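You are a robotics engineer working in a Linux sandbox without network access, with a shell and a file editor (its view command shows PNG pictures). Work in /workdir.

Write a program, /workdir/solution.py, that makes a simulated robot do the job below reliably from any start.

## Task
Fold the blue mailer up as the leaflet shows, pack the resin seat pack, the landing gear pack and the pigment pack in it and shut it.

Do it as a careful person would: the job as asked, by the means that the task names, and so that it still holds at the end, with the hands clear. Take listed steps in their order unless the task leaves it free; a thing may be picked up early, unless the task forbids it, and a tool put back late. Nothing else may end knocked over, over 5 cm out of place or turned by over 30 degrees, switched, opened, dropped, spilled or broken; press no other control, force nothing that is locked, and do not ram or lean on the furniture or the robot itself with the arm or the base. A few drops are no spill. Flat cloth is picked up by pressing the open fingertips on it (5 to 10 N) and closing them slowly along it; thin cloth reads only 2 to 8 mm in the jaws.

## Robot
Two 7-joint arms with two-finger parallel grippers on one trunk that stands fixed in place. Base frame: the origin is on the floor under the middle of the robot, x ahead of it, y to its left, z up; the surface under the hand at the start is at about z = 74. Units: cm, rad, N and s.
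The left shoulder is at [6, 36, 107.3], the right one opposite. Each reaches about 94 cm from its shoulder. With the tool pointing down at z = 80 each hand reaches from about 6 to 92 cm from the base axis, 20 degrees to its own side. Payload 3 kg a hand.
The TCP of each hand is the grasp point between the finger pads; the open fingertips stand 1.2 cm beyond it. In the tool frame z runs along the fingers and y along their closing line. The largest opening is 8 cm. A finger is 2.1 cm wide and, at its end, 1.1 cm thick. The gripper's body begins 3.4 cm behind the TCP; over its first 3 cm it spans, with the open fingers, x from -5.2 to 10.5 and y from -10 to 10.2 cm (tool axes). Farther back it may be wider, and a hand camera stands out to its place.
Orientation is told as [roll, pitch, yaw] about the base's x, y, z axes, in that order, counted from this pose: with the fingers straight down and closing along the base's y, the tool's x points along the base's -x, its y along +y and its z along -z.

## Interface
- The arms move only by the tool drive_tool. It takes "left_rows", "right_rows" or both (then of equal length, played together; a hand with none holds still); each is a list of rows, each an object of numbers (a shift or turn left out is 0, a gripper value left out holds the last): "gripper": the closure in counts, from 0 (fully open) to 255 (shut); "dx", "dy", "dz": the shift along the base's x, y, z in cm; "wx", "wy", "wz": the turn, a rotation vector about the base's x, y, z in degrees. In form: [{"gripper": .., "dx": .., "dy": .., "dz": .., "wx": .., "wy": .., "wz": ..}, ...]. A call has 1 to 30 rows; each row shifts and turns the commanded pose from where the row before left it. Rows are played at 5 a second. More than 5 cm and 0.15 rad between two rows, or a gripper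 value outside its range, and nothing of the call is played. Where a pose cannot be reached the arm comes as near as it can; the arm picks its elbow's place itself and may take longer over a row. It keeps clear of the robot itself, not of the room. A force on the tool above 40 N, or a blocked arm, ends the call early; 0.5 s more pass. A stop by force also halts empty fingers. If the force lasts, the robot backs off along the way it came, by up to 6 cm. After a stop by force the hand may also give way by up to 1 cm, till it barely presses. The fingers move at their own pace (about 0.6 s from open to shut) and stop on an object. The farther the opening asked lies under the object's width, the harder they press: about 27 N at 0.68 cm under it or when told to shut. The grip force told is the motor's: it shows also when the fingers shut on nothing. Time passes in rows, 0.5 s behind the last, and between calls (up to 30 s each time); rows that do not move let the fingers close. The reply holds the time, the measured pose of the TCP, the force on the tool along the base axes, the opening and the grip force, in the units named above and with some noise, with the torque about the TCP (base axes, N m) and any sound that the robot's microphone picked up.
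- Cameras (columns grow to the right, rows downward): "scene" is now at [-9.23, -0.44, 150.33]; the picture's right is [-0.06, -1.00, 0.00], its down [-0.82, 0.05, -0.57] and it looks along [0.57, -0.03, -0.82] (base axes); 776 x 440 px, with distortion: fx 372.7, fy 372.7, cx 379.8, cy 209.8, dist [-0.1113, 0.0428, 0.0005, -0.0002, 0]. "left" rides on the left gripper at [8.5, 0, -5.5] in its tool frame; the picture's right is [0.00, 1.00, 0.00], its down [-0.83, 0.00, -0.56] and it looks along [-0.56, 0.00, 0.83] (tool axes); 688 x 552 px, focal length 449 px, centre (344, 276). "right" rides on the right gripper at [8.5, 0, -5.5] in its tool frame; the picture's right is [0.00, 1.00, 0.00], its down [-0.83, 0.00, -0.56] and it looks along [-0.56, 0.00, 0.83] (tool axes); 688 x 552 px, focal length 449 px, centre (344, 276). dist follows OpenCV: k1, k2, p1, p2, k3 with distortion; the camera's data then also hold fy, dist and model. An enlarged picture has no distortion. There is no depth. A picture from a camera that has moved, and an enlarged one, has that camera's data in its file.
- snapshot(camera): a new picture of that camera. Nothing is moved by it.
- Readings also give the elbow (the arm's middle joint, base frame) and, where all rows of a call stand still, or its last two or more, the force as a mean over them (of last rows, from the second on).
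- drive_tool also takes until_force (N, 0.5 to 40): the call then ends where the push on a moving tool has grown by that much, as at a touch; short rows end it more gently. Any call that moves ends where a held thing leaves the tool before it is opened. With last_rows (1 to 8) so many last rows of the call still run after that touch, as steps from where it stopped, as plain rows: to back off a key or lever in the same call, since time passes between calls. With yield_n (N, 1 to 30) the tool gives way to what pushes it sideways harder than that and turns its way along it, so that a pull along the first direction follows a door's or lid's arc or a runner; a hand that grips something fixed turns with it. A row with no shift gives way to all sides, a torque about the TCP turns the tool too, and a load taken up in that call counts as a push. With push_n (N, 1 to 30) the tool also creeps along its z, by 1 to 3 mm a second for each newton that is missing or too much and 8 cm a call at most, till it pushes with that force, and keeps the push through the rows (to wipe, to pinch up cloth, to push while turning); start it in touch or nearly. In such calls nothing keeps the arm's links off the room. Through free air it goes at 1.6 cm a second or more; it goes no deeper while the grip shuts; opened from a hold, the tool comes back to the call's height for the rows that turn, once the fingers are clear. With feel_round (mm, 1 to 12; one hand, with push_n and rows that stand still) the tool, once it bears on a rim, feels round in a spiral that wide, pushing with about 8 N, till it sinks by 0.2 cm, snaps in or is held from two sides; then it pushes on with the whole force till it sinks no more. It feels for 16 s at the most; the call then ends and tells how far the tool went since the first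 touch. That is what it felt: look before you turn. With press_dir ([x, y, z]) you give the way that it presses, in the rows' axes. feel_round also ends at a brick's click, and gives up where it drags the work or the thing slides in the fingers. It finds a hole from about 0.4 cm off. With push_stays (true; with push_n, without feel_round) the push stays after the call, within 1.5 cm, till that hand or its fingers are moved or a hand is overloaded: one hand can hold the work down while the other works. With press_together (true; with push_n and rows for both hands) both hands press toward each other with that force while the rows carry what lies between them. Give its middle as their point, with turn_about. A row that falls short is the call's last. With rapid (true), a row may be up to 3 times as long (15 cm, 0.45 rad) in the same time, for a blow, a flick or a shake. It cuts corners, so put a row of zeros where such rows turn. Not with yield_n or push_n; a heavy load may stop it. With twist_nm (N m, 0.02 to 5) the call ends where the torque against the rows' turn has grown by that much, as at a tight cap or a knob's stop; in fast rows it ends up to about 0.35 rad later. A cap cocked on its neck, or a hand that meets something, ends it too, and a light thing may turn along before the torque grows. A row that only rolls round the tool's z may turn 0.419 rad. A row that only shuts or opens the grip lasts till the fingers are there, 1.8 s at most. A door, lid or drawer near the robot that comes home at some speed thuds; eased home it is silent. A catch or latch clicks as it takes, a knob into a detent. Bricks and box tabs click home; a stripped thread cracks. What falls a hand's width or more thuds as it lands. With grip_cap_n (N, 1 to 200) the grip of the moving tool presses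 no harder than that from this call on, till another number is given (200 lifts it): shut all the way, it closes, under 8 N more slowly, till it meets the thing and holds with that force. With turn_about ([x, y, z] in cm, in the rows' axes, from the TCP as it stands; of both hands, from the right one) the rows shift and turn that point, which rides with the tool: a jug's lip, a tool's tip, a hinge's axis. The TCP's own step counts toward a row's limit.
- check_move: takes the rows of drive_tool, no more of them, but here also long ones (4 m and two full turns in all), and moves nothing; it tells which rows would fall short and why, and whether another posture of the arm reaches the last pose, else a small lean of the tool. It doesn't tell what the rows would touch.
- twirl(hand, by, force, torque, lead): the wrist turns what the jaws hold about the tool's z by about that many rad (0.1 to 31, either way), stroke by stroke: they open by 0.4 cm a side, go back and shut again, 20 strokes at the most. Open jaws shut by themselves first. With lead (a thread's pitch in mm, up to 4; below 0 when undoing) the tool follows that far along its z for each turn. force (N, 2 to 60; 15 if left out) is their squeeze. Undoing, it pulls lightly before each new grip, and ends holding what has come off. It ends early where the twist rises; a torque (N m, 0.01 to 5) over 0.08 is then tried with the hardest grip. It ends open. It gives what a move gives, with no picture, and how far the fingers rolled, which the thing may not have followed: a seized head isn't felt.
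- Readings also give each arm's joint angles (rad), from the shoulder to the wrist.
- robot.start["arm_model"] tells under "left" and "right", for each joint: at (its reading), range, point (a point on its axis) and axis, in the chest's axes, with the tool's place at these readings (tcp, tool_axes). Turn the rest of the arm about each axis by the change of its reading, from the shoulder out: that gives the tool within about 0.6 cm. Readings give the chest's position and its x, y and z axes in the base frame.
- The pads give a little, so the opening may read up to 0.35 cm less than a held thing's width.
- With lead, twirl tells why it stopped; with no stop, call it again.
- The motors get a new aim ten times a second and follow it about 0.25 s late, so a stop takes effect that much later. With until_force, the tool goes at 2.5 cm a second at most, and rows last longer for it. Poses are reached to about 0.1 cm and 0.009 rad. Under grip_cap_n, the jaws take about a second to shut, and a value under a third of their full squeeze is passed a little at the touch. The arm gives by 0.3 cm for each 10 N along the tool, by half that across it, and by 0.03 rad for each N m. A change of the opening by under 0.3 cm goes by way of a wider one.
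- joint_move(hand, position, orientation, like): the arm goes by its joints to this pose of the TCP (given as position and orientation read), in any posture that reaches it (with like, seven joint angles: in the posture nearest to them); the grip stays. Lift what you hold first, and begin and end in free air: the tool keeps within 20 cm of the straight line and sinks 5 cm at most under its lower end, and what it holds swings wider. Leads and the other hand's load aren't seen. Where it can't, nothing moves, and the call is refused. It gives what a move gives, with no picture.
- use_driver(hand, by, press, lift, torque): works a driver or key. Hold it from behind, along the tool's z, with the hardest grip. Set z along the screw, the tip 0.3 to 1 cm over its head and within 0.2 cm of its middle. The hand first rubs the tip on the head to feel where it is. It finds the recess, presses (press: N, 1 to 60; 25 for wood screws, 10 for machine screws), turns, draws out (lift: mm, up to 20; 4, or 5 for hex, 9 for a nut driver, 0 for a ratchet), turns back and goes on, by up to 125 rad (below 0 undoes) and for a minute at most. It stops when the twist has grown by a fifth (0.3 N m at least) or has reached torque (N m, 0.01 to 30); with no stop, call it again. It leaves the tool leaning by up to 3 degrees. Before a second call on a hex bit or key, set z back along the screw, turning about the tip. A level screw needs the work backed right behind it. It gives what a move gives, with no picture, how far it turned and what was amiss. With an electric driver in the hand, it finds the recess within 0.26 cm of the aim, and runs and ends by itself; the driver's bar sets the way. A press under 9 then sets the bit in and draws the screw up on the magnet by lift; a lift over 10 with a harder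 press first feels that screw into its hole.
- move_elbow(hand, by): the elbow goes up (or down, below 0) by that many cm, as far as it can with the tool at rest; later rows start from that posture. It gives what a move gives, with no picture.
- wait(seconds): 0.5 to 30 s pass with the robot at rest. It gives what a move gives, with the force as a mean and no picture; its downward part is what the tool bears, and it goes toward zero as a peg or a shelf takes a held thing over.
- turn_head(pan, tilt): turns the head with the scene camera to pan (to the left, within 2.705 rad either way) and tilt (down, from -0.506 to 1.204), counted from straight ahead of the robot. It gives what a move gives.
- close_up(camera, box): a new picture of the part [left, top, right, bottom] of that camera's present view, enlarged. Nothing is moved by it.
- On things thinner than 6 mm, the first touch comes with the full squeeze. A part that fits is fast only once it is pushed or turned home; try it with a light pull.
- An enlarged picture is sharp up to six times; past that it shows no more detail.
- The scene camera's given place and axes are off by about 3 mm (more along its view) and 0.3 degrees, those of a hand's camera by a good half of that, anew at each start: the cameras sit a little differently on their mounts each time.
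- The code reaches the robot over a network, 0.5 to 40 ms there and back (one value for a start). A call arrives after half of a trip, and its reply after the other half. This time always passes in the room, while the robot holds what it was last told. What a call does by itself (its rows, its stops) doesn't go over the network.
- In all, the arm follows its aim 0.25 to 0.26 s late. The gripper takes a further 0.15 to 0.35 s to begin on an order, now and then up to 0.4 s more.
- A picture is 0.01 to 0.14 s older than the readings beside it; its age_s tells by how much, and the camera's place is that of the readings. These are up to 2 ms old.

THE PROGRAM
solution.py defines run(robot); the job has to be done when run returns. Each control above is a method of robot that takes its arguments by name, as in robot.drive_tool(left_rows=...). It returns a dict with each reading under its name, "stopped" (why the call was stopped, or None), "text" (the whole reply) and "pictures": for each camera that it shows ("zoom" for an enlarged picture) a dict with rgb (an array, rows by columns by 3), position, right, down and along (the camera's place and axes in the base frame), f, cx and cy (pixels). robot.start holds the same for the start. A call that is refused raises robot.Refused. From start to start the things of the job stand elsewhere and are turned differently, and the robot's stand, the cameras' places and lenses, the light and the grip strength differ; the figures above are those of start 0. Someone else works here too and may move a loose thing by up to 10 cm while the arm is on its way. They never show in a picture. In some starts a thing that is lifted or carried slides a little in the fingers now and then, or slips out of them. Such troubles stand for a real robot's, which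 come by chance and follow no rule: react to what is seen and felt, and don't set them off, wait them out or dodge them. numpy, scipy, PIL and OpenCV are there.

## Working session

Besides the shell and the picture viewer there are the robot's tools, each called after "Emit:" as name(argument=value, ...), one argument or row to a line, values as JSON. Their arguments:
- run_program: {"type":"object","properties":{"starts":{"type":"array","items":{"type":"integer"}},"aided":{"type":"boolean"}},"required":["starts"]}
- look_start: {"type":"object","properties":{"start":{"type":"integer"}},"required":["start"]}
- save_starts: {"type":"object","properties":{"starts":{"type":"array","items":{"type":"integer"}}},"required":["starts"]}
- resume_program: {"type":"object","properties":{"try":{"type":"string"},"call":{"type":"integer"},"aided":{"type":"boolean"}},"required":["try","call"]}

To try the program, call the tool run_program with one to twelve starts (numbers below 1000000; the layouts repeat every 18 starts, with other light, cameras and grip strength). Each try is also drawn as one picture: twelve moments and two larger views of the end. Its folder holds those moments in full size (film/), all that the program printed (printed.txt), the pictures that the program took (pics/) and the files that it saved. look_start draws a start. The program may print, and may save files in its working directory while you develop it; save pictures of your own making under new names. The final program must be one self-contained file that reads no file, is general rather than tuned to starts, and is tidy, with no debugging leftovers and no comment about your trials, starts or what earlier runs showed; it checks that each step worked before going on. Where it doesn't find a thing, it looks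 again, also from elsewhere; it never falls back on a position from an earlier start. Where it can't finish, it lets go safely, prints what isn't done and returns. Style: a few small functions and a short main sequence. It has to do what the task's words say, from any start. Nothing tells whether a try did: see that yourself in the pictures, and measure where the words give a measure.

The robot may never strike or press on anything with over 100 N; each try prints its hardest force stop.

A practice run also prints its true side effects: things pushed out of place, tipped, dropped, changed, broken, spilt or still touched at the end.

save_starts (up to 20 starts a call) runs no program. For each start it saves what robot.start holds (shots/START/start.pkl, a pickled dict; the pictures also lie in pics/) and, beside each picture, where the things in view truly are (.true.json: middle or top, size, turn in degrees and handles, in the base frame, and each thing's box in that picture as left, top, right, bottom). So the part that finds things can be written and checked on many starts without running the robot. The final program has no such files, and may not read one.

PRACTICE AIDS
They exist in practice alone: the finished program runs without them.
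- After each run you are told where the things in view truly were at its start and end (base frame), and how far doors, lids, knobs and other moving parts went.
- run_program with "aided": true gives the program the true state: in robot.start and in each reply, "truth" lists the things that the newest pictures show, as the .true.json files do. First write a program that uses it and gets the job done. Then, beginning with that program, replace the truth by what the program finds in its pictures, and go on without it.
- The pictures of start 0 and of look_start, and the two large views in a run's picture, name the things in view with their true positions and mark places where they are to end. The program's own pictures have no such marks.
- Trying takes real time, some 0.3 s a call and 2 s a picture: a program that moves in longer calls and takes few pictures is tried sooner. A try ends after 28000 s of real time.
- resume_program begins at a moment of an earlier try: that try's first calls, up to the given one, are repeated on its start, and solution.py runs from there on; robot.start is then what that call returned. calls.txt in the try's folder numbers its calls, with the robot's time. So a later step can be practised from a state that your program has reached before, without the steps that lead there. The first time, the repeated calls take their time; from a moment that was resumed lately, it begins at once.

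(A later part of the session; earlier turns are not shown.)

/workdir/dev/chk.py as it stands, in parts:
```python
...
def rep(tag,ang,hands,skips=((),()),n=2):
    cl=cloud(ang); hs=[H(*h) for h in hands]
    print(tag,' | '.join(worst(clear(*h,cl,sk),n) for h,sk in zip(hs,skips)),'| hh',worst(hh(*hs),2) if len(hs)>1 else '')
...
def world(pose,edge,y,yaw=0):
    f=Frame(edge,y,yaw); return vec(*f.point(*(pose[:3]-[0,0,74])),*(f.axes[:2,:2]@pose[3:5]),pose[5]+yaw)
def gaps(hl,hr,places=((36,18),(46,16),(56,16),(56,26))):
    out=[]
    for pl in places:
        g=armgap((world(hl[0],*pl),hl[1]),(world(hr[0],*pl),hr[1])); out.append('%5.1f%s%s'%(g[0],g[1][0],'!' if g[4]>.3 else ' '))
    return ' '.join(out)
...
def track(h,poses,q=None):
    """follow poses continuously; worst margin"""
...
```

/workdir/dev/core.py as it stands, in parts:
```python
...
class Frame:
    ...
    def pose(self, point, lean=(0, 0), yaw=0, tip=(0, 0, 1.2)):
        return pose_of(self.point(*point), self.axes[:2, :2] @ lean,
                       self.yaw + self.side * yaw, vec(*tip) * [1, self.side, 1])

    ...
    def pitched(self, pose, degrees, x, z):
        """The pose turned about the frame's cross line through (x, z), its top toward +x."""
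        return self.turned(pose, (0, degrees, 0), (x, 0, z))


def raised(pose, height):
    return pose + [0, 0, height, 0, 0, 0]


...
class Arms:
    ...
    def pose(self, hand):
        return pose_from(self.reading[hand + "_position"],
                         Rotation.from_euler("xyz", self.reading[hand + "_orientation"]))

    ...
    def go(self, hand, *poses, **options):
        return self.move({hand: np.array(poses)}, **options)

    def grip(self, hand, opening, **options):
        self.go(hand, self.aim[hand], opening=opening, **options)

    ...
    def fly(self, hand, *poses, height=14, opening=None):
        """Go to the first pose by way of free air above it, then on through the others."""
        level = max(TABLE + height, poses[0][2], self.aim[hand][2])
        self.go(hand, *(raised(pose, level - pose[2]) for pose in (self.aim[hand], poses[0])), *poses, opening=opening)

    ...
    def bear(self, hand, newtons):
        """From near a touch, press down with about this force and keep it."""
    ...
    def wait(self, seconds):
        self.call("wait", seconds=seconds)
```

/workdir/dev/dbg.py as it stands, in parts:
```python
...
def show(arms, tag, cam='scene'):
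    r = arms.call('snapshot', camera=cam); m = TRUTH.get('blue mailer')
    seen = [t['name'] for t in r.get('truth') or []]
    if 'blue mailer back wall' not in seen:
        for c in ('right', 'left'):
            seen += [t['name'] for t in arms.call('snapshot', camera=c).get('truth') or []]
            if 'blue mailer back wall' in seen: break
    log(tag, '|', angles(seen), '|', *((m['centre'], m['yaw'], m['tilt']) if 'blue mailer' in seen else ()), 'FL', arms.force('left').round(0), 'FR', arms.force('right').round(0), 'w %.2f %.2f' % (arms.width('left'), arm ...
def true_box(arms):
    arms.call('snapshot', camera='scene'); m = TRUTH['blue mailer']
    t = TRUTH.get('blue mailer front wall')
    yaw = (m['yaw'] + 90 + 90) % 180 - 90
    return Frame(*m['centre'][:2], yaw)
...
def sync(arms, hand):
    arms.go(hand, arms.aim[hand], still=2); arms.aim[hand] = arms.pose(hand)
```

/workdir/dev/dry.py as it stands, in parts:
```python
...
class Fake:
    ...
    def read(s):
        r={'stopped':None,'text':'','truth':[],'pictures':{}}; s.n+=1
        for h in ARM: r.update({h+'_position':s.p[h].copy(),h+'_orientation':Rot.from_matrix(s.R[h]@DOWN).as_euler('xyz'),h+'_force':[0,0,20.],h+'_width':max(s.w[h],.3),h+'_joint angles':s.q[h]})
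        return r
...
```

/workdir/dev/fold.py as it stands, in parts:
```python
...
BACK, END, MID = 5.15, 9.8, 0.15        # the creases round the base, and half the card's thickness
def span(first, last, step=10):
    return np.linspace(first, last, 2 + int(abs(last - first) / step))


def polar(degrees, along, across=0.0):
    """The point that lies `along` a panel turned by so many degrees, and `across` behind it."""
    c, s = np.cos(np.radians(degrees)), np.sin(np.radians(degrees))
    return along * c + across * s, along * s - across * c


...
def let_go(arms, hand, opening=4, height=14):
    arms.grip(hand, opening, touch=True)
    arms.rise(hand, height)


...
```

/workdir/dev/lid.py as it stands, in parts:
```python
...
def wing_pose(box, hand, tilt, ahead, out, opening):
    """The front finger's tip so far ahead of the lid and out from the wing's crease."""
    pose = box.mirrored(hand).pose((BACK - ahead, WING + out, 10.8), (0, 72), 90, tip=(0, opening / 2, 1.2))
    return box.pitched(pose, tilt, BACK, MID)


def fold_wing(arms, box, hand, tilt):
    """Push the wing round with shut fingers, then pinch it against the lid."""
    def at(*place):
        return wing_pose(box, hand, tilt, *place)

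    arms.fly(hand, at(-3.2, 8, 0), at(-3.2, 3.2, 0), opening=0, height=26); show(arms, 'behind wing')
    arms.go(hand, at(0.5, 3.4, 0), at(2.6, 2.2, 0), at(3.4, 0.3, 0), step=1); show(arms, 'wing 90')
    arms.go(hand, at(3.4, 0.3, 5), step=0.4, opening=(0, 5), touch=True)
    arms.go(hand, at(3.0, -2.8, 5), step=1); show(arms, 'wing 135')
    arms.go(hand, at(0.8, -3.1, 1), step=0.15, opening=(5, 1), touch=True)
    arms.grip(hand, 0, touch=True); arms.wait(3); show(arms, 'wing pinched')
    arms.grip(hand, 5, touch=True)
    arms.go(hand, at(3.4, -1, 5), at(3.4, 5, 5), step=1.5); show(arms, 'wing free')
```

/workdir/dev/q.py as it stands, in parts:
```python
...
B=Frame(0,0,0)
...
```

```bash
cd /workdir; cat dev/q.py; cat dev/geo.py; cat dev/dry.py; cat dev/states.py; cat dev/s.py; cat dev/mk.sh
```

```text
from chk import *
from core import *
show=log=said=lambda *a,**k:None
exec(open('/workdir/dev/fold.py').read())
B=Frame(0,0,0)
NT=(('all','table'),)
import numpy as np, cv2
from scipy.spatial import ConvexHull
from lib import A,RX,RY,RZ,rot,unit,DOWN,frame
def mir(p): return [(x,-y) for x,y in p]
def sym(p): return p+mir(p)[::-1]
EAR=[(5.4,9.45),(5.4,13.7),(5.8,14.1),(9.1,14.1),(10.6,11.6),(10.72,9.45)]
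WING=[(11.2,8.7),(11.25,9.2),(11.65,10.2),(12.2,11.0),(13.1,11.9),(14.2,12.8),(15.3,13.55),(18.4,13.55),(20.1,8.7)]
PAN={'base':(None,None,None,sym([(-5.15,9.8),(5.15,9.8)])),
 'front':('base',A(-5.15,0,.15),A(0,1,0),sym([(-10.95,9.5),(-5.15,9.5)])),
 'back':('base',A(5.15,0,.15),A(0,-1,0),sym([(5.15,9.5),(10.95,9.5)])),
 'lid':('back',A(10.95,0,.15),A(0,-1,0),sym([(10.95,8.75),(20.85,8.75)])),
 'flap':('lid',A(20.85,0,.15),A(0,-1,0),sym([(20.85,8.3),(24,8.3),(25.3,7.7),(26,6.2)]))}
for s,n in ((1,'L'),(-1,'R')):
    m=lambda p:[(x,s*y) for x,y in p]; ax=A(s,0,0)
    PAN['fear'+n]=('front',A(0,s*9.45,.15),ax,m([(-x,y) for x,y in EAR]))
    PAN['bear'+n]=('back',A(0,s*9.45,.15),ax,m(EAR))
    PAN['wing'+n]=('lid',A(0,s*8.7,.15),ax,m(WING))
    PAN['outer'+n]=('base',A(0,s*9.8,.15),ax,m([(-5.3,9.8),(5.3,9.8),(5.3,15.65),(-5.3,15.65)]))
    PAN['top'+n]=('outer'+n,A(0,s*15.65,.15),ax,m([(-4.85,15.65),(4.85,15.65),(4.85,16.35),(-4.85,16.35)]))
    PAN['inner'+n]=('top'+n,A(0,s*16.35,.15),ax,m([(-4.85,16.35),(4.85,16.35),(4.55,21.8),(.9,21.8),(.8,22.1),(-.8,22.1),(-.9,21.8),(-4.55,21.8)]))
def sample(poly,h=.45):
    p=np.array(poly,np.float32); out=[]
    for a,b in zip(p,np.roll(p,-1,0)):
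        n=int(np.linalg.norm(b-a)/.3)+1; out+=[a+(b-a)*k/n for k in range(n)]
    for x in np.arange(p[:,0].min(),p[:,0].max(),h*1.5):
        for y in np.arange(p[:,1].min(),p[:,1].max(),h*1.5):
            if cv2.pointPolygonTest(p,(float(x),float(y)),False)>0: out.append((x,y))
    o=np.array(out,float); return np.c_[o,np.full(len(o),.15)]
PTS={k:sample(v[3]) for k,v in PAN.items()}
def xf(name,ang):
    par,piv,ax,_=PAN[name]
    if par is None: return np.eye(3),np.zeros(3)
    R,t=xf(par,ang); r=rot(ax,ang.get(name,0)); return R@r,R@(piv-r@piv)+t
def on(name,ang,x,y,z=0.0):
    R,t=xf(name,ang); return R@A(x,y,z)+t
def cloud(ang):
    out={}
    for k in PAN: R,t=xf(k,ang); out[k]=PTS[k]@R.T+t
    return out
def box(x,y,z): return np.array([(a,b,c) for a in x for b in y for c in z],float)
def ring(r,z,c=(0,0)): return np.array([(c[0]+r*np.cos(a),c[1]+r*np.sin(a),z) for a in np.arange(12)*np.pi/6])
_cam=box((-1.4,1.4),(-1.4,1.4),(-1.4,1.4))@RY(-34).T+A(9.0,0,-6.4)
FIX={'body':np.vstack([box((-2,2),(-9.6,9.7),(-3.4,)),box((-3.3,3.3),(-10.1,10.2),(-4.0,-10)),box((-5.2,5.2),(-6.5,6.5),(-5.0,-10))]),
 'cam':_cam,
 'stalk':np.vstack([box((2.8,),(-.5,.5),(-9.8,-8.8)),box((8.3,),(-.5,.5),(-7.9,-6.9))]),
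 'link7':np.vstack([ring(4.5,-10.6),ring(4.5,-17),ring(2.3,-10.6,(4.6,4.6)),ring(2.3,-13.5,(4.6,4.6))]),
 'link6':np.vstack([ring(4.8,-16),ring(4.8,-29)])}
class Part:
    def __init__(s,v):
        h=ConvexHull(v); s.v=v[h.vertices]; s.eq=np.unique(h.equations.round(5),axis=0); s.tri=v[h.simplices]
        e={tuple(sorted((a,b))) for t in h.simplices for a,b in zip(t,np.roll(t,1))}
        s.pts=np.vstack([np.linspace(v[a],v[b],int(np.linalg.norm(v[a]-v[b])/1.0)+2) for a,b in e])
        s.pts=np.unique((s.pts/.25).round()*.25,axis=0) if len(s.pts)>200 else s.pts
    def d(s,P): return (P@s.eq[:,:3].T+s.eq[:,3]).max(1)
FIXP={k:Part(v) for k,v in FIX.items()}
_F={}
def parts(w):
    w=round(w,1)
    if w not in _F:
        f=np.vstack([box((-.87,.87),(0,1.1),(1.2,)),box((-1.05,1.05),(0,2.55),(-3.4,-2.2))])+A(0,w/2,0)
        _F[w]=dict(FIXP,fp=Part(f),fm=Part(f*A(1,-1,1)))
    return _F[w]
def clear(p,R,w,cl,skip=()):
    """{(part,panel):distance}"""
    out={}
    for k,P in cl.items():
        Q=(P-p)@R
        for n,part in parts(w).items():
            if (n,k) in skip or (n in('fp','fm') and ('f',k) in skip): continue
            out[n,k]=part.d(Q).min()-.15
    for n,part in parts(w).items():
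        if n in('fp','fm') and ('f','table') in skip or ('all','table') in skip: continue
        out[n,'table']=(part.v@R[2]+p[2]).min()
    return out
def hh(h1,h2):
    out={}
    for a,b in ((h1,h2),(h2,h1)):
        for n,pa in parts(a[2]).items():
            Q=(pa.pts@a[1].T+a[0]-b[0])@b[1]
            for m,pb in parts(b[2]).items():
                k=(n,m) if a is h1 else (m,n); out[k]=min(out.get(k,99),pb.d(Q).min())
    return out
def worst(d,n=3): return ' '.join('%s/%s %.1f'%(k[0],k[1],v) for k,v in sorted(d.items(),key=lambda x:x[1])[:n])
def draw(ang,hands,az=200,el=30,size=420,scale=9,c=A(0,0,6)):
    f=-A(np.cos(np.radians(az))*np.cos(np.radians(el)),np.sin(np.radians(az))*np.cos(np.radians(el)),np.sin(np.radians(el)))
    r=unit(np.cross(f,[0,0,1])); d=np.cross(f,r); V=np.array([r,d,f])
    im=np.full((size,size,3),225,np.uint8); zb=np.full((size,size),1e9); yy,xx=np.mgrid[:size,:size]
    def face(P,col,edge=False):
        Q=(P-c)@V.T; uv=Q[:,:2]*scale+size/2
        n=np.cross(Q[1]-Q[0],Q[-1]-Q[0]); 
        if np.linalg.norm(n)<1e-9: return
        n=unit(n)
        if abs(n[2])<.01: return
        m=np.zeros((size,size),np.uint8); cv2.fillPoly(m,[uv.round().astype(np.int32)],1)
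        if edge: cv2.polylines(m,[uv.round().astype(np.int32)],True,2)
        ii=np.nonzero(m); z=Q[0,2]-(n[0]*((ii[1]-size/2)/scale-Q[0,0])+n[1]*((ii[0]-size/2)/scale-Q[0,1]))/n[2]
        z=np.clip(z,Q[:,2].min(),Q[:,2].max()); k=z<zb[ii]; jj=(ii[0][k],ii[1][k]); zb[jj]=z[k]
        im[jj]=np.where((m[jj]==2)[:,None],0,np.array(col)*(.55+.45*abs(n@unit([.3,.5,.8]))))
    for k in PAN:
        R,t=xf(k,ang); face(np.c_[PAN[k][3],np.full(len(PAN[k][3]),.15)]@R.T+t,(80,140,240),True)
    for i,(p,R,w) in enumerate(hands):
        for n,pa in parts(w).items():
            for t in pa.tri: face(t@R.T+p,(90,90,90) if n in('cam','block','stalk','fp','fm') else [(255,220,200),(200,255,210)][i])
    return im
def hand(az,tilt,spin):
    """tool axes: body leans by tilt toward azimuth az; spin: where the camera lies, about the vertical before leaning"""
    return rot([-np.sin(np.radians(az)),np.cos(np.radians(az)),0],tilt)@RZ(spin+180)@DOWN
"""dry run of solution.py: hand-hand, arm-arm, table and joint clearances per source line. dry.py [edge] [y]"""
import sys,os,pickle,traceback; sys.path.insert(0,'/workdir/dev'); os.chdir('/tmp')
from chk import *
from scipy.spatial.transform import Rotation as Rot
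G={}; exec(compile(open('/workdir/solution.py').read(),'solution.py','exec'),G)
S=pickle.load(open('/workdir/shots/13/start.pkl','rb'))
class Fake:
    class Refused(Exception): pass
    start=S
    def __init__(s):
        s.p={h:np.array(S[h+'_position'],float) for h in ARM}; s.R={h:DOWN.copy() for h in ARM}; s.w={h:8. for h in ARM}; s.q={h:np.array(S[h+'_joint angles']) for h in ARM}; s.t=0; s.n=0
    def read(s):
        r={'stopped':None,'text':'','truth':[],'pictures':{}}; s.n+=1
        for h in ARM: r.update({h+'_position':s.p[h].copy(),h+'_orientation':Rot.from_matrix(s.R[h]@DOWN).as_euler('xyz'),h+'_force':[0,0,20.],h+'_width':max(s.w[h],.3),h+'_joint angles':s.q[h]})
        return r
    def drive_tool(s,left_rows=None,right_rows=None,**k):
        rows={'left':left_rows,'right':right_rows}; n=len(left_rows or right_rows); bad={}; s.t+=n*.2+.5
        transit=any(x.name in('fly','rise','park') for x in traceback.extract_stack())
        def note(k,v,lim,txt):
            if v<lim and v<bad.get(k,(99,))[0]: bad[k]=(v,txt)
        for i in range(n):
            for h,rs in rows.items():
                if not rs: continue
                r=rs[i]; d=A(*[r.get(c,0) for c in('dx','dy','dz')]); w=A(*[r.get(c,0) for c in('wx','wy','wz')])
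                assert np.linalg.norm(d)<=5 and np.linalg.norm(w)<=8.59,(d,w)
                s.p[h]=s.p[h]+d; s.R[h]=Rot.from_rotvec(w,degrees=True).as_matrix()@s.R[h]
                if 'gripper' in r: s.w[h]=8*(1-r['gripper']/255)
                s.q[h],e=ARM[h].ik(s.p[h],s.R[h],s.q[h],10,0.03); m=ARM[h].margin(s.q[h])
                note(h[0]+'j',m.min()-(e>.3)*e,.12,'j%d'%(m.argmin()+1))
                if h=='right': note('elbow',ARM[h].fk(s.q[h])[2][3][1]+48,3,'')
                z={n_:(pa.v@s.R[h][2]+s.p[h][2]-74).min() for n_,pa in parts(s.w[h]).items() if n_ not in('fp','fm') and (pa.v@s.R[h][0]+s.p[h][0]).max()>EDGE}
                if z: note(h[0]+'table',min(z.values()),.7,min(z,key=z.get))
                P=np.vstack([pa.v for pa in parts(s.w[h]).values()])@s.R[h].T+s.p[h]; P=P[(P[:,1]<19)&(P[:,2]<105)]
                if len(P): note(h[0]+'leaf',(EDGE+40-(18-P[:,1])*.24+(P[:,2]-74)*.15-P[:,0]).min(),2,'')
                if transit:
                    b=G['BOX'][0]; d=clear((s.p[h]-b.origin)@b.axes,b.axes.T@s.R[h],s.w[h],CL[0],(('all','table'),('f','base'),('f','innerR'),('f','innerL')))
                    k=min(d,key=d.get); note(h[0]+'card',d[k],.6,'/'.join(k)+' row %d/%d'%(i,n))
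            if i%2 and i<n-1: continue
            hs=[(s.p[h],s.R[h],s.w[h]) for h in ARM]
            if np.linalg.norm(hs[0][0]-hs[1][0])<34:
                d=hh(*hs); k=min(d,key=d.get); note('hh',d[k],1.5,'/'.join(k))
                b={h:balls(h,s.q[h]) for h in ARM}; bl,br=b['left'],b['right']
                note('arm',(np.linalg.norm(bl[:,None,:3]-br[None,:,:3],axis=2)-bl[:,3,None]-br[None,:,3]).min(),3,'aa')
                for h,o in(('left','right'),('right','left')):
                    P=np.vstack([pa.pts for k,pa in parts(s.w[o]).items() if k!='link6'])@s.R[o].T+s.p[o]
                    note('arm',(np.linalg.norm(b[h][:,None,:3]-P[None],axis=2)-b[h][:,3,None]).min(),3,h[0]+'arm')
        if bad:
            f=[x for x in traceback.extract_stack() if x.filename=='solution.py' and x.name not in('move','go','call','_counted','run','guarded','grip','fly','rise')]
            print('/'.join('%s:%d'%(x.name,x.lineno) for x in f[-2:]),' '.join('%s %.1f %s;'%(k,*v) for k,v in bad.items()))
        return s.read()
    def joint_move(s,hand,position,orientation,like=None):
        s.p[hand]=np.array(position); s.R[hand]=Rot.from_euler('xyz',orientation).as_matrix()@DOWN; s.q[hand],_=ARM[hand].ik(s.p[hand],s.R[hand],like,40,.03); return s.read()
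    def __getattr__(s,n): return lambda **k: s.read()
EDGE=float(sys.argv[1]) if len(sys.argv)>1 else 39.3; Y=float(sys.argv[2]) if len(sys.argv)>2 else 16
G['EDGE']=EDGE; G['DRY']=True; G['BOX']=[G['Frame'](EDGE+6,Y,0)]
G['Arms'].bear=lambda s,h,n: s.go(h,G['raised'](s.aim[h],-.3))
G['true_box']=lambda arms: G['BOX'][0]
ANG={}; CL=[cloud(ANG)]
exec(open('/workdir/dev/states.py').read())
def show(arms,tag,*a):
    if STATES.get(tag): ANG.update(STATES[tag].pop(0)); CL[0]=cloud(ANG)
G['show']=show
f=Fake(); G['main'](G['Arms'](f)); print('calls',f.n,'time',round(f.t))
# card state after each show() tag, for dry.py
STATES={'lid rest':[dict(back=46)],'front back':[dict(front=85,fearL=-11,fearR=-11)],'back rest':[dict(back=88,bearL=-13,bearR=-13)],
'ear pinched':[dict(fearL=104),dict(fearR=104)],'be out':[dict(bearL=102,back=67),dict(bearR=102)],'lid stands':[dict(back=88)],
'borne':[dict(outerL=90,topL=90,innerL=90,fearL=90,bearL=90,front=90,back=85),dict(outerR=90,topR=90,innerR=90,fearR=90,bearR=90)]}
# contact sheet of the last run's pictures: s.py camera crop(l,t,r,b) cols width [first last]
import sys,glob; sys.path.insert(0,'/workdir')
from sheet import sheet
d=sorted(glob.glob('/workdir/runs/*'))[-1]
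a=sys.argv[1:]; f=sorted(glob.glob(d+'/pics/*_%s.png'%a[0]))
f=[x for x in f if '/000_' not in x]
if len(a)>4: f=eval('f[%s]'%a[4])
sheet(f,'/workdir/pics/s.png',int(a[2]),int(a[3]),eval(a[1]))
#!/bin/bash
cd /workdir; cat "$@" > solution.py; python3 -m py_compile solution.py
```

```bash
cd /workdir; cat runs/075_start13/log.txt; tail -25 runs/075_start13/calls.txt | cut -c1-150; cat dev/chk.py; cat dev/kin.py; cat dev/view.py
```

```text
10 over flap | B=83 F=90 Rt=86 | [49.2, 27.1, 74.1] -76.0 0 FL [-1. -0.  2.] FR [-0.  1. 13.] w 4.98 0.27
13 flap bent | B=83 F=90 Rt=86 flap=31 | [49.3, 27.1, 74.1] -76.0 0 FL [ 1. -1. 11.] FR [-0.  1. 11.] w 0.24 0.27
15 opened | B=83 F=90 Rt=86 flap=21 lid=4 | [49.3, 27.1, 74.1] -76.0 0 FL [0. 0. 4.] FR [ 0.  0. 12.] w 7.96 0.27
17 palm leant | B=83 F=90 Lt=85 Rt=86 flap=114 | [49.3, 27.1, 74.1] -76.0 0 FL [-2.  1.  3.] FR [-0.  1. 12.] w 7.96 0.27
19 flap half | B=83 F=90 Rt=86 flap=57 | [49.3, 27.1, 74.2] -76.0 0 FL [-1.  1.  0.] FR [-0.  1. 10.] w 7.96 0.27
22 flap 90 | B=83 F=90 Lt=85 Rt=86 flap=94 lid=-3 | [49.3, 27.1, 74.1] -76.0 0 FL [-1. -1.  3.] FR [ 1.  1. 11.] w 4.96 0.27
24 flap 130 | B=83 F=90 Lt=85 Rt=86 flap=134 | [49.3, 27.1, 74.1] -76.0 0 FL [-1.  0.  3.] FR [ 0.  0. 10.] w 4.96 0.27
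29 flap pinched | B=83 F=90 Lt=85 Rt=86 flap=172 lid=2 | [49.3, 27.1, 74.2] -76.0 0 FL [0. 1. 1.] FR [-0. -0. 12.] w 0.57 0.27
32 flap free | B=83 F=90 Rt=86 flap=104 | [49.3, 27.1, 74.2] -76.0 0 FL [-0.  0. -0.] FR [-2. -1. 12.] w 5.03 0.27
36 behind wing | B=83 F=90 Lt=85 Rt=86 | [49.3, 27.1, 74.2] -76.0 0 FL [ 0. -0.  1.] FR [-1. -2. 12.] w 0.00 0.27
40 wing 90 | B=87 F=90 Lt=85 Lw=89 Rt=86 flap=103 lid=2 | [49.3, 27.1, 74.2] -76.0 1 FL [ 2.  2. -0.] FR [-2. -4. 13.] w 0.00 0.27
43 wing 135 | B=83 F=90 Lt=85 Lw=133 flap=103 | [49.4, 27.1, 74.2] -77.0 0 FL [-1.  1. -1.] FR [-0.  1. 12.] w 4.99 0.27
47 wing pinched | B=84 F=90 Lt=85 Lw=172 flap=103 | [49.3, 27.1, 74.2] -76.0 0 FL [-0.  4.  0.] FR [-2. -2. 12.] w 0.60 0.27
50 wing free | B=83 F=90 Lt=85 Lw=101 flap=103 | [49.4, 27.1, 74.2] -76.0 0 FL [0. 1. 0.] FR [-0. -2. 12.] w 5.00 0.27
61 behind wing | B=83 F=90 Lt=89 Lw=144 Rt=86 flap=104 lid=-2 | [49.6, 27.2, 74.2] -76.0 0 FL [-0. -2. 15.] FR [0. 1. 0.] w 0.29 0.01
63 wing 90 | B=85 F=90 Lt=89 Lw=158 Rt=86 Rw=92 flap=104 lid=3 | [49.5, 27.2, 74.2] -76.0 1 FL [-2. -1. 15.] FR [ 2. -3. -0.] w 0.29 0.01
66 wing 135 | B=83 F=89 Lt=88 Lw=139 Rt=86 Rw=76 flap=104 lid=-7 | [49.9, 27.5, 74.1] -74.0 0 FL [ 1.  1. 14.] FR [-4. -4.  8.] w 0.29 5.12
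70 wing pinched | B=83 F=89 Lt=88 Lw=140 Rt=86 Rw=73 flap=104 lid=-6 | [49.9, 27.6, 74.1] -74.0 0 FL [ 2.  2. 14.] FR [-1. -5.  7.] w 0.29 4.13
73 wing free | B=83 F=89 Lt=88 Lw=144 Rt=86 Rw=44 flap=104 | [49.6, 27.3, 74.1] -76.0 0 FL [-1.  2. 15.] FR [-1.  0.  1.] w 0.27 4.97
76 lid ready | B=83 F=89 Lt=87 Lw=101 Rt=86 Rw=44 flap=101 | [50.6, 26.9, 74.1] -83.0 0 FL [ 0. -0. -0.] FR [-0.  0.  0.] w 3.97 4.97
282 473.5 s drive_tool
283 477.1 s drive_tool
284 481.2 s drive_tool
285 485.8 s drive_tool
286 486.9 s drive_tool
287 488.1 s drive_tool
288 489.6 s drive_tool
289 490.7 s drive_tool
290 496.5 s drive_tool
291 496.5 s snapshot
292 499.1 s drive_tool
293 499.1 s snapshot
294 501.0 s drive_tool
295 502.4 s drive_tool
296 502.4 s snapshot
297 503.5 s drive_tool
298 504.2 s drive_tool
299 507.8 s wait
300 507.8 s snapshot
301 509.8 s drive_tool
302 511.5 s drive_tool
303 511.5 s snapshot
304 513.1 s drive_tool
305 514.7 s drive_tool
306 514.7 s snapshot
from geo import *
import core
from core import Frame, axes, vec
B=Frame(0,0,0)
def H(pose,w): return (pose[:3]-[0,0,74],axes(pose),w)
def rep(tag,ang,hands,skips=((),()),n=2):
    cl=cloud(ang); hs=[H(*h) for h in hands]
    print(tag,' | '.join(worst(clear(*h,cl,sk),n) for h,sk in zip(hs,skips)),'| hh',worst(hh(*hs),2) if len(hs)>1 else '')
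def pic(items,views=((200,30),(270,0)),size=300,scale=7):
    from PIL import Image
    Image.fromarray(np.vstack([np.hstack([draw(a,[H(*h) for h in hs],az,el,size,scale) for a,hs in items]) for az,el in views])).save('/workdir/pics/s.png')
from kin import Arm
ARM={h:Arm(h) for h in ('left','right')}
def solve(h,pose,q=None):
    a=ARM[h]; q=a.at if q is None else q
    p0,R0,_,_=a.fk(q)
    from scipy.spatial.transform import Rotation as Rot
    return a.ik(pose[:3],axes(pose),q,60,0.02)
def balls(h,q):
    a=ARM[h]; p,R,P,Z=a.fk(q)
    W=P[5]+Z[5]*np.linalg.lstsq(np.c_[Z[5],-Z[4]],P[4]-P[5],rcond=None)[0][0]
    f=Z[4]*np.sign(Z[4]@(W-P[3])); s=Z[5]*SG*(1 if h=="left" else -1)
    out=[]
    def cap(a,b,r1,r2):
        n=int(np.linalg.norm(b-a)/2)+2; out.extend(np.c_[np.linspace(a,b,n),np.linspace(r1,r2,n)])
    cap(W-s*.5,W+s*8,5.8,6.3); cap(W+s*8.5-f*2,W+s*6-f*15,5.4,3.8); cap(W+s*6-f*15,W-f*24,3.2,6); cap(W-f*24,W-f*38,6,6.5)
    cap(p-R[:,2]*16,p-R[:,2]*25,4.8,4.8); cap(p-R[:,2]*21,W,4.8,4.8)
    return np.array(out)
def armgap(hl,hr,ql=None,qr=None):
    (pl,wl),(pr,wr)=hl,hr
    ql,el=solve('left',pl,ql); qr,er=solve('right',pr,qr)
    bl,br=balls('left',ql),balls('right',qr)
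    d={'arm-arm':(np.linalg.norm(bl[:,None,:3]-br[None,:,:3],axis=2)-bl[:,3,None]-br[None,:,3]).min()}
    for n,b,(po,w) in (('Larm-Rhand',bl,hr),('Rarm-Lhand',br,hl)):
        P=np.vstack([pa.pts for k,pa in parts(w).items() if k!='link6'])@axes(po).T+po[:3]
        d[n]=(np.linalg.norm(b[:,None,:3]-P[None],axis=2)-b[:,3,None]).min()
    k=min(d,key=d.get); return d[k],k,ql,qr,max(el,er)
_p,_R,_P,_Z=ARM['left'].fk(ARM['left'].at); SG=-np.sign(_Z[5][1])
def world(pose,edge,y,yaw=0):
    f=Frame(edge,y,yaw); return vec(*f.point(*(pose[:3]-[0,0,74])),*(f.axes[:2,:2]@pose[3:5]),pose[5]+yaw)
def gaps(hl,hr,places=((36,18),(46,16),(56,16),(56,26))):
    out=[]
    for pl in places:
        g=armgap((world(hl[0],*pl),hl[1]),(world(hr[0],*pl),hr[1])); out.append('%5.1f%s%s'%(g[0],g[1][0],'!' if g[4]>.3 else ' '))
    return ' '.join(out)
def armpic(cases,place=(46,16),views=((180,35),(270,0)),size=330,scale=4.2):
    from PIL import Image
    rows=[]
    for az,el in views:
        row=[]
        for ang,hl,hr in cases:
            g=armgap((world(hl[0],*place),hl[1]),(world(hr[0],*place),hr[1])); c=A(-5,0,20)
            im=draw(ang,[H(*hl),H(*hr)],az,el,size,scale,c)
            f=-A(np.cos(np.radians(az))*np.cos(np.radians(el)),np.sin(np.radians(az))*np.cos(np.radians(el)),np.sin(np.radians(el))); r=unit(np.cross(f,[0,0,1])); d=np.cross(f,r)
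            for h,q,col in (('left',g[2],(220,60,0)),('right',g[3],(0,140,0))):
                for b in balls(h,q):
                    v=b[:3]-A(*place,74)-c; cv2.circle(im,(int(v@r*scale+size/2),int(v@d*scale+size/2)),int(b[3]*scale),col,1)
            cv2.putText(im,'%.1f %s'%g[:2],(4,12),0,.4,(0,0,0)); row.append(im)
        rows.append(np.hstack(row))
    Image.fromarray(np.vstack(rows)).save('/workdir/pics/s.png')
def track(h,poses,q=None):
    """follow poses continuously; worst margin"""
    a=ARM[h]; q=a.at if q is None else q; cur=core.pose_of(a.tcp,tip=(0,0,0)); out=[]
    for p in poses:
        for s in np.linspace(0,1,9)[1:]:
            x=cur+(p-cur)*s; q,e=a.ik(x[:3],axes(x),q,12,0.02)
        cur=p; m=a.margin(q); out.append('%s%.2f(j%d,q6 %.1f)'%('!%.0f '%e if e>.3 else '',m.min(),m.argmin()+1,q[5]))
    return ' '.join(out)
import numpy as np, pickle
from scipy.spatial.transform import Rotation as Rot
_S=pickle.load(open('/workdir/shots/0/start.pkl','rb'))
def skew(a): return np.array([[0,-a[2],a[1]],[a[2],0,-a[0]],[-a[1],a[0],0]])
class Arm:
    def __init__(s,hand,start=_S):
        m=start['arm_model'][hand]; o=np.array(start['chest position'])
        s.at=np.array(m['at']); s.lo,s.hi=np.array(m['range']).T
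        s.pt=np.array(m['point'])+o; ax=np.array(m['axis']); s.ax=ax/np.linalg.norm(ax,axis=1)[:,None]
        s.tcp=np.array(m['tcp'])+o; s.R=np.array(m['tool_axes']).T
        s.K=[skew(a) for a in s.ax]; s.K2=[k@k for k in s.K]; s.hand=hand
    def fk(s,q):
        R=np.eye(3); t=np.zeros(3); P=[];Z=[];T=[]
        for i in range(7):
            P.append(R@s.pt[i]+t); Z.append(R@s.ax[i]); d=q[i]-s.at[i]
            r=np.eye(3)+np.sin(d)*s.K[i]+(1-np.cos(d))*s.K2[i]
            t=R@(s.pt[i]-r@s.pt[i])+t; R=R@r; T.append((R,t))
        return R@s.tcp+t,R@s.R,np.array(P),np.array(Z)
    def ik(s,p,R,q,iters=60,center=0.15):
        q=np.array(q,float); mid=(s.lo+s.hi)/2; half=(s.hi-s.lo)/2
        for it in range(iters):
            p0,R0,P,Z=s.fk(q)
            e=np.r_[(p-p0)/20,Rot.from_matrix(R@R0.T).as_rotvec()]
            J=np.vstack([np.cross(Z,p0-P).T/20,Z.T])
            n=np.linalg.norm(e); e=e*min(1,.4/max(n,1e-9))
            Ji=J.T@np.linalg.inv(J@J.T+1e-3*np.eye(6))
            u=(q-mid)/half
            dq=Ji@e+(np.eye(7)-Ji@J)@(-center*u**5*(it<iters-8))
            q=np.clip(q+dq,s.lo,s.hi)
        p0,R0,_,_=s.fk(q)
        return q,np.linalg.norm(p-p0)+20*np.linalg.norm(Rot.from_matrix(R@R0.T).as_rotvec())
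    def margin(s,q): return np.minimum(q-s.lo,s.hi-q)
    def best(s,p,R,n=6):
        rng=np.random.default_rng(0); out=[]
        for k in range(n):
            q,e=s.ik(p,R,s.at+(k>0)*rng.normal(0,1,7)*[.5,.3,.6,.2,1,.5,1.5])
            out.append((e if e>.3 else -s.margin(q).min(),q))
        return min(out,key=lambda x:x[0])
import numpy as np, cv2, json
from PIL import Image
def load(f):
    p=json.load(open(f[:-4]+'.json')); p={k:(np.array(v) if isinstance(v,list) else v) for k,v in p.items()}
    p['rgb']=np.array(Image.open(f).convert('RGB')); return p
def project(p,P):
    d=np.asarray(P,float)-p['position']; z=d@p['along']; x=d@p['right']/z; y=d@p['down']/z
    if p.get('dist') is not None:
        k1,k2,p1,p2,k3=p['dist']; r=x*x+y*y; g=1+k1*r+k2*r*r+k3*r**3
        x,y=x*g+2*p1*x*y+p2*(r+2*x*x), y*g+p1*(r+2*y*y)+2*p2*x*y
    return np.stack([p['cx']+p['f']*x,p['cy']+p.get('fy',p['f'])*y],-1)
def rect(p,o,ex,ey,xr,yr,ppc,grid=True):
    xs=np.arange(xr[0],xr[1],1/ppc); ys=np.arange(yr[0],yr[1],1/ppc)
    P=np.asarray(o)+xs[None,:,None]*np.asarray(ex)+ys[:,None,None]*np.asarray(ey)
    uv=(project(p,P)-0.5).astype(np.float32)
    im=cv2.remap(p['rgb'],uv[...,0],uv[...,1],cv2.INTER_CUBIC)
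    if grid:
        im=cv2.convertScaleAbs(im,alpha=1.4); ov=im.copy()
        for x in range(int(np.ceil(xr[0])),int(xr[1])+1):
            u=int(round((x-xr[0])*ppc)); cv2.line(ov,(u,0),(u,im.shape[0]),(255,255,0),1); cv2.putText(im,str(x),(u+2,12),0,0.4,(255,0,0),1);cv2.putText(ov,str(x),(u+2,12),0,0.4,(255,0,0),1)
        for y in range(int(np.ceil(yr[0])),int(yr[1])+1):
            u=int(round((y-yr[0])*ppc)); cv2.line(ov,(0,u),(im.shape[1],u),(255,255,0),1); cv2.putText(im,str(y),(2,u-2),0,0.4,(255,0,0),1);cv2.putText(ov,str(y),(2,u-2),0,0.4,(255,0,0),1)
        im=cv2.addWeighted(im,.7,ov,.3,0)
    return im
```

View /workdir/pics/leaf.png

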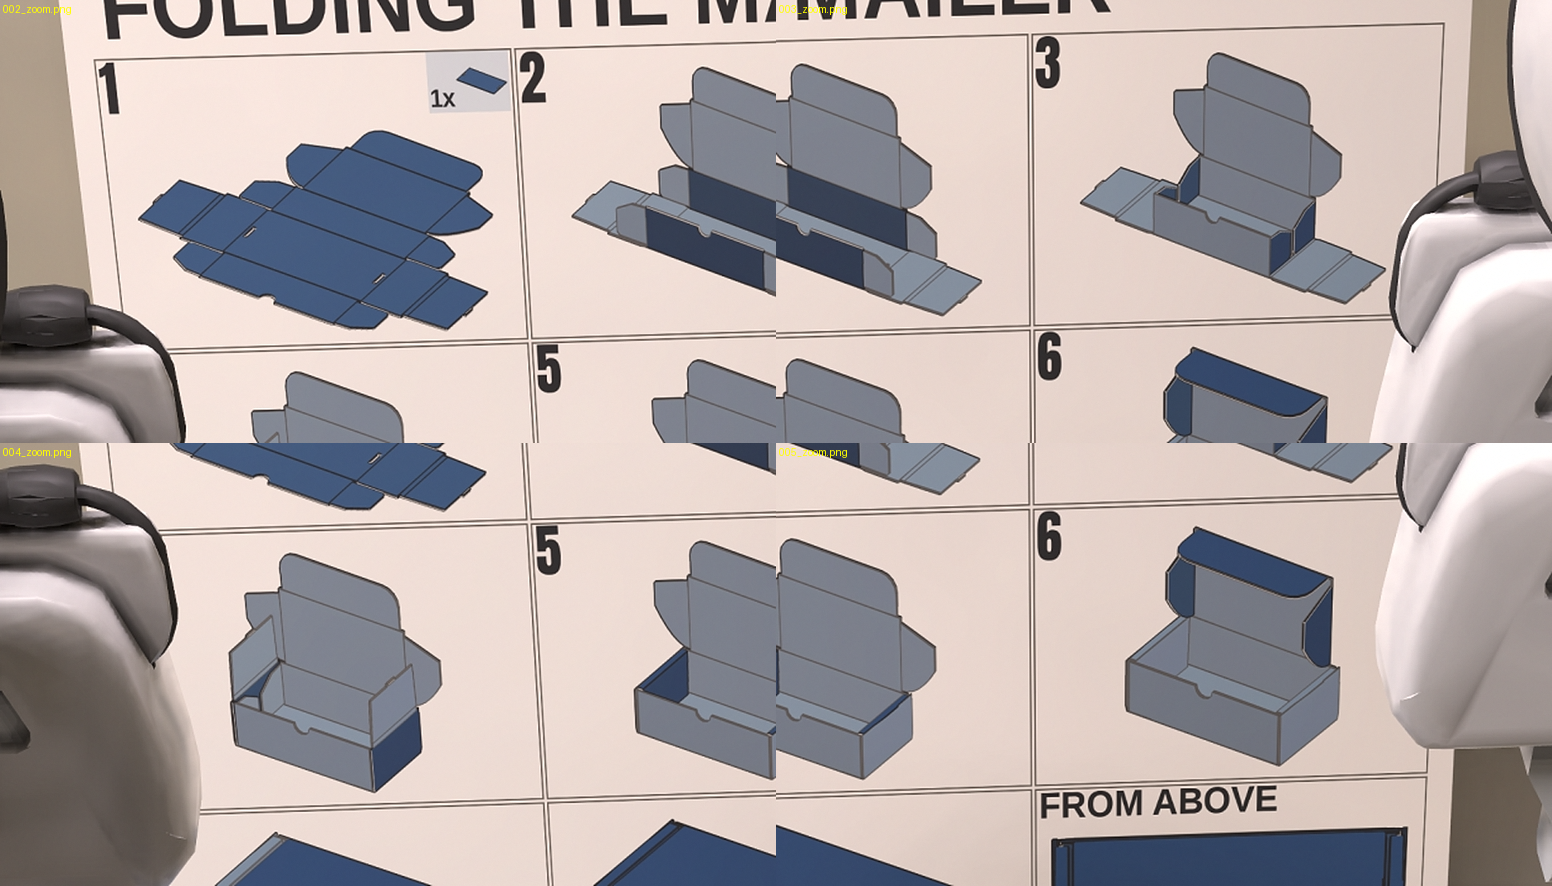

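```bash
cd /workdir/dev; cat > /tmp/a.py <<'E'
from q import *
exec(open('/workdir/dev/lid.py').read())
base=dict(front=90,back=83,flap=103,wingL=101,**{k+s:90 for k in('outer','top','inner','fear','bear') for s in 'LR'})
hinge=polar(83,5.8); hx,hz=BACK+hinge[0],MID+hinge[1]; print(hx,hz)
hold=B.pose((-3.2,9.45,4),(-10,0))
for pl in [(-3.2,3.2,0),(.5,3.4,0),(2.6,2.2,0),(2.6,.3,4.2),(2.3,-2.6,4.2),(.3,-3.1,.6)]:
    p=wing_pose(B,'right',7,*pl); rep(str(pl),dict(base,wingR=100),[(hold,.9),(p,pl[2])],((('f','outerL'),('f','innerL'),('f','topL'),('f','fearL')),(('f','wingR'),('f','lid'))))
    print('   ',gaps((hold,.9),(p,pl[2]),((49,27,14),(58,27,14))))
ps=[]
for a in (0,15,30,40,45,52):
    p=B.pitched(wing_pose(B,'right',7,.3,-3.1,.6),-a,hx,hz); ps.append(p)
    rep(str(a),dict(base,wingR=172,lid=a),[(p,.6)],((('f','wingR'),('f','lid')),),4); print(p.round(1))
for pl in ((49,27,14),(58,27,14),(46,27,14)):
    print(track('right',[world(p,*pl) for p in ps]))
    print(track('left',[world(hold,*pl)]))
E
PYTHONPATH=. python3 /tmp/a.py
```

```text
Traceback (most recent call last):
  File "/tmp/a.py", line 1, in <module>
    from q import *
  File "/workdir/dev/q.py", line 1, in <module>
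    from chk import *
  File "/workdir/dev/chk.py", line 1, in <module>
    from geo import *
  File "/workdir/dev/geo.py", line 1, in <module>
    import numpy as np, cv2
ModuleNotFoundError: No module named 'cv2'
```

```bash
cd /workdir/dev; echo $PYTHONPATH; cat > /tmp/r.sh <<'E'
#!/bin/bash
cd /workdir/dev; PYTHONPATH=$PYTHONPATH:/workdir/dev python3 "$@"
E
chmod +x /tmp/r.sh; /tmp/r.sh /tmp/a.py
```

```text
5.856842191749855 5.9067676795196675
(-3.2, 3.2, 0) fp/front 0.4 fm/front 0.4 | fp/outerR 3.6 fp/back 3.6 | hh body/fp 10.9 body/fm 12.8
     21.7L   21.7L 
(0.5, 3.4, 0) fp/front 0.4 fm/front 0.4 | fp/outerR 3.5 fm/outerR 3.5 | hh body/fp 9.8 body/fm 10.3
     20.9L   20.9L 
(2.6, 2.2, 0) fp/front 0.4 fm/front 0.4 | fp/back 3.2 fm/back 3.2 | hh body/fp 8.7 body/fm 8.7
     19.0L   19.0L 
(2.6, 0.3, 4.2) fp/front 0.4 fm/front 0.4 | fp/back 3.2 fm/back 3.2 | hh body/fm 7.3 body/fp 8.7
     17.4L   17.4L 
(2.3, -2.6, 4.2) fp/front 0.4 fm/front 0.4 | body/lid 0.9 body/wingR 1.0 | hh body/fm 5.9 body/fp 8.0
     15.2L   15.2L 
(0.3, -3.1, 0.6) fp/front 0.4 fm/front 0.4 | body/lid 0.5 body/wingR 0.5 | hh body/fp 6.9 body/fm 7.1
     15.0L   15.0L 
0 body/lid 0.5 body/wingR 0.5 body/flap 1.0 fm/flap 2.0 | hh 
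[  6.5  -6.7  85.1   2.9 -72.1 -95.1]
15 body/lid 0.5 body/wingR 0.5 body/flap 1.0 fm/flap 2.0 | hh 
[  5.1  -6.7  85.1  -3.3 -72.1 -84.2]
30 body/lid 0.5 body/wingR 0.5 body/outerR 0.6 body/topR 0.6 | hh 
[  3.8  -6.7  84.7  -9.3 -72.9 -73.2]
40 body/outerR 0.1 body/topR 0.1 body/front 0.4 body/lid 0.5 | hh 
[  3.   -6.7  84.3 -13.1 -73.8 -65.7]
45 body/outerR -0.2 body/topR -0.1 body/front 0.1 body/fearR 0.2 | hh 
[  2.6  -6.7  84.  -14.9 -74.4 -61.9]
52 body/outerR -0.5 body/topR -0.4 body/front -0.2 body/fearR -0.1 | hh 
[  2.2  -6.7  83.6 -17.3 -75.4 -56.5]
0.72(j2,q6 0.9) 0.77(j2,q6 0.8) 0.78(j2,q6 0.7) 0.78(j2,q6 0.7) 0.77(j2,q6 0.7) 0.76(j2,q6 0.7)
0.23(j4,q6 -0.1)
0.45(j2,q6 1.0) 0.56(j2,q6 0.9) 0.61(j2,q6 0.8) 0.61(j2,q6 0.7) 0.61(j2,q6 0.7) 0.61(j2,q6 0.7)
0.45(j4,q6 0.0)
0.78(j2,q6 0.8) 0.82(j2,q6 0.7) 0.83(j2,q6 0.7) 0.83(j2,q6 0.7) 0.83(j2,q6 0.7) 0.82(j2,q6 0.7)
0.28(j4,q6 -0.2)
```

```bash
cd /workdir; python3 - <<'E'
s=open('dev/lid.py').read()
s=s.replace('''at(2.6, 2.2, 0), at(3.4, 0.3, 0), step=1)''','''at(2.4, 2.2, 0), at(2.7, 0.3, 0), step=1)''')
s=s.replace('''at(3.4, 0.3, 5), step=0.4, opening=(0, 5)''','''at(2.7, 0.3, 4.2), step=0.4, opening=(0, 4.2)''')
s=s.replace('''at(3.0, -2.8, 5), step=1)''','''at(2.3, -2.6, 4.2), step=1)''')
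s=s.replace('''step=0.15, opening=(5, 1), touch=True)
    arms.grip(hand, 0, touch=True); arms.wait(3)''','''step=0.15, opening=(4.2, 1), touch=True)
    arms.grip(hand, 0, touch=True); arms.wait(3)''')
s+='''

def hold_wall(arms, box):
    arms.fly("left", box.pose((-3.2, 9.45, 4), (-10, 0)), opening=3, height=12)
    arms.grip("left", 0, grip_cap_n=200)
    arms.bear("left", 12)


def shut_lid(arms, box, tilt):
    """Press on the corner between lid and flap and follow it down along its arc."""
    x, z = polar(90 - tilt, 5.8)
    hinge = BACK + x, MID + z

    def corner(angle):
        x, z = polar(90 + angle, 9.9)
        return box.pose((hinge[0] + x + np.interp(angle, [50, 90], [0, 1.5]), 0, hinge[1] + z + MID),
                        (np.interp(angle, [0, 70], [6, 0]), 0), -32)

    arms.fly("left", raised(corner(-tilt), 0.8), opening=2.8, height=24); show(arms, 'over corner')
    arms.bear("left", 6); show(arms, 'on corner')
    for a, b in ((-tilt, 15), (15, 40), (40, 60), (60, 75), (75, 88)):
        arms.go("left", *map(corner, span(a, b, 5)), step=0.8); show(arms, 'lid %d' % b)
    arms.bear("left", 10); show(arms, 'lid pressed')
    arms.wait(5)
    arms.go("left", raised(arms.aim["left"], 3), step=0.5); show(arms, 'lifted')
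'''
open('dev/lid.py','w').write(s)
E
cat > dev/t.py <<'E'
def main(arms):
    QUIET[0] = True
    box = true_box(arms)
    let_go(arms, 'right'); sync(arms, 'right'); arms.go('right', box.pose((-2, -22, 22), (0, -30), 0))
    box = true_box(arms)
    arms.go('left', box.pose((-5, 20, 16), (0, 30), 30))
    hold_wall(arms, box); show(arms, 'held')
    fold_wing(arms, box, 'right', 7)
    arms.go('right', box.pose((0, -26, 22), (0, -30), -30))
    let_go(arms, 'left', 3); arms.go('left', box.pose((-6, 10, 14), (0, 0), 0)); show(arms, 'lid ready')
    shut_lid(arms, true_box(arms), 7)
    arms.go('left', raised(arms.aim['left'], 15)); show(arms, 'end')
E
dev/mk.sh dev/core.py dev/dbg.py dev/fold.py dev/lid.py dev/t.py; sed -n 276,282p runs/075_start13/calls.txt
```

```text
276 466.4 s wait
277 466.4 s snapshot
278 468.3 s drive_tool
279 470.0 s drive_tool
280 470.0 s snapshot
281 472.0 s drive_tool
282 473.5 s drive_tool
```

Emit:
resume_program(
  try="075_start13",
  call=280,
  aided=true,
)

```text
start 13: the program ran to its end; ended at 537 s after 55 calls; force stops 1, the hardest at 51 N; side effects: mailer lid is still touched; picture: runs/076_start13/film.png
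truly, at the start (base frame, cm): blue mailer middle [53.3, 16.5, 74.1], turned -83.0 degrees; resin seat pack middle [51.8, -32.4, 75.2], turned 169.0 degrees; blue mailer inside top [53.7, 16.5, 74.3], turned -83.0 degrees; landing gear pack middle [52.7, -25.3, 75.2], turned 172.0 degrees; pigment pack middle [53.7, -18.2, 75.2], turned 175.0 degrees; spares tray middle [52.7, -25.3, 74.4], turned 172.0 degrees; blue mailer left outer wall middle [51.7, 29.1, 74.1], turned to -0.0 degrees (shut 90.0, open 0.0); blue mailer front wall middle [45.4, 15.4, 74.1], turned to 0.0 degrees (shut 90.0, open 0.0); blue mailer left front ear middle [44.0, 27.1, 74.1], turned to -0.0 degrees (shut 90.0, open 0.0); blue mailer left wall top middle [51.3, 32.3, 74.1], turned to -0.0 degrees (shut 90.0, open 0.0); blue mailer left back ear middle [59.7, 29.1, 74.1], turned to 0.0 degrees (shut 90.0, open 0.0); blue mailer back wall middle [61.3, 17.5, 74.1], turned to -0.0 degrees (shut 90.0, open 0.0); blue mailer left inner wall middle [50.9, 35.5, 74.1], turned to -0.0 degrees (shut 90.0, open 0.0); blue mailer right inner wall middle [55.8, -2.5, 74.1], turned to -0.0 degrees (shut 90.0, open 0.0); blue mailer right front ear middle [47.0, 3.8, 74.1], turned to -0.0 degrees (shut 90.0, open 0.0); blue mailer right outer wall middle [55.0, 3.8, 74.1], turned to -0.0 degrees (shut 90.0, open 0.0)
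truly, at the end (base frame, cm): blue mailer middle [52.1, 29.6, 74.1], turned -67.0 degrees; resin seat pack middle [51.8, -32.4, 75.2], turned 169.0 degrees; landing gear pack middle [52.7, -25.3, 75.2], turned 172.0 degrees; pigment pack middle [53.7, -18.2, 75.2], turned 175.0 degrees; blue mailer tuck flap middle [48.0, 27.9, 82.1], turned to 83.5 degrees (shut 90.0, open 0.0); blue mailer lid middle [53.4, 30.2, 82.1], turned to 71.4 degrees (shut 90.0, open 0.0); blue mailer front wall middle [47.0, 27.4, 77.0], turned to 82.1 degrees (shut 90.0, open 0.0); blue mailer right lid wing middle [55.8, 22.2, 80.2], turned to 99.8 degrees (shut 90.0, open 0.0); blue mailer right wall top middle [55.9, 20.9, 80.0], turned to 83.6 degrees (shut 90.0, open 0.0); blue mailer left wall top middle [48.3, 38.4, 80.0], turned to 83.7 degrees (shut 90.0, open 0.0); blue mailer right front ear middle [52.8, 19.6, 77.2], turned to 89.8 degrees (shut 90.0, open 0.0); blue mailer left front ear middle [45.3, 37.1, 77.2], turned to 89.8 degrees (shut 90.0, open 0.0); blue mailer right inner wall middle [55.7, 21.3, 77.2], turned to 95.6 degrees (shut 90.0, open 0.0); blue mailer back wall middle [57.2, 31.8, 77.0], turned to 82.5 degrees (shut 90.0, open 0.0); blue mailer left inner wall middle [48.5, 38.0, 77.2], turned to 95.6 degrees (shut 90.0, open 0.0); blue mailer right outer wall middle [56.0, 20.6, 77.1], turned to 89.5 degrees (shut 90.0, open 0.0)
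truly, parts that move: blue mailer left outer wall turns from 90 (shut) to 0 (open) degrees: -0 at the start, -0 to 90.4 on the way, 89.5 at the end; blue mailer front wall turns from 90 (shut) to 0 (open) degrees: 0 at the start, 0 to 90.3 on the way, 82.1 at the end; blue mailer left front ear turns from 90 (shut) to 0 (open) degrees: -0 at the start, -0 to 90 on the way, 89.8 at the end; blue mailer left wall top turns from 90 (shut) to 0 (open) degrees: -0 at the start, -0 to 85.5 on the way, 83.7 at the end; blue mailer left back ear turns from 90 (shut) to 0 (open) degrees: 0 at the start, 0 to 0 on the way, 0 at the end; blue mailer back wall turns from 90 (shut) to 0 (open) degrees: -0 at the start, -0 to 91.3 on the way, 82.5 at the end; blue mailer left inner wall turns from 90 (shut) to 0 (open) degrees: -0 at the start, -0 to 95.6 on the way, 95.6 at the end; blue mailer right inner wall turns from 90 (shut) to 0 (open) degrees: -0 at the start, -0 to 95.6 on the way, 95.6 at the end
```

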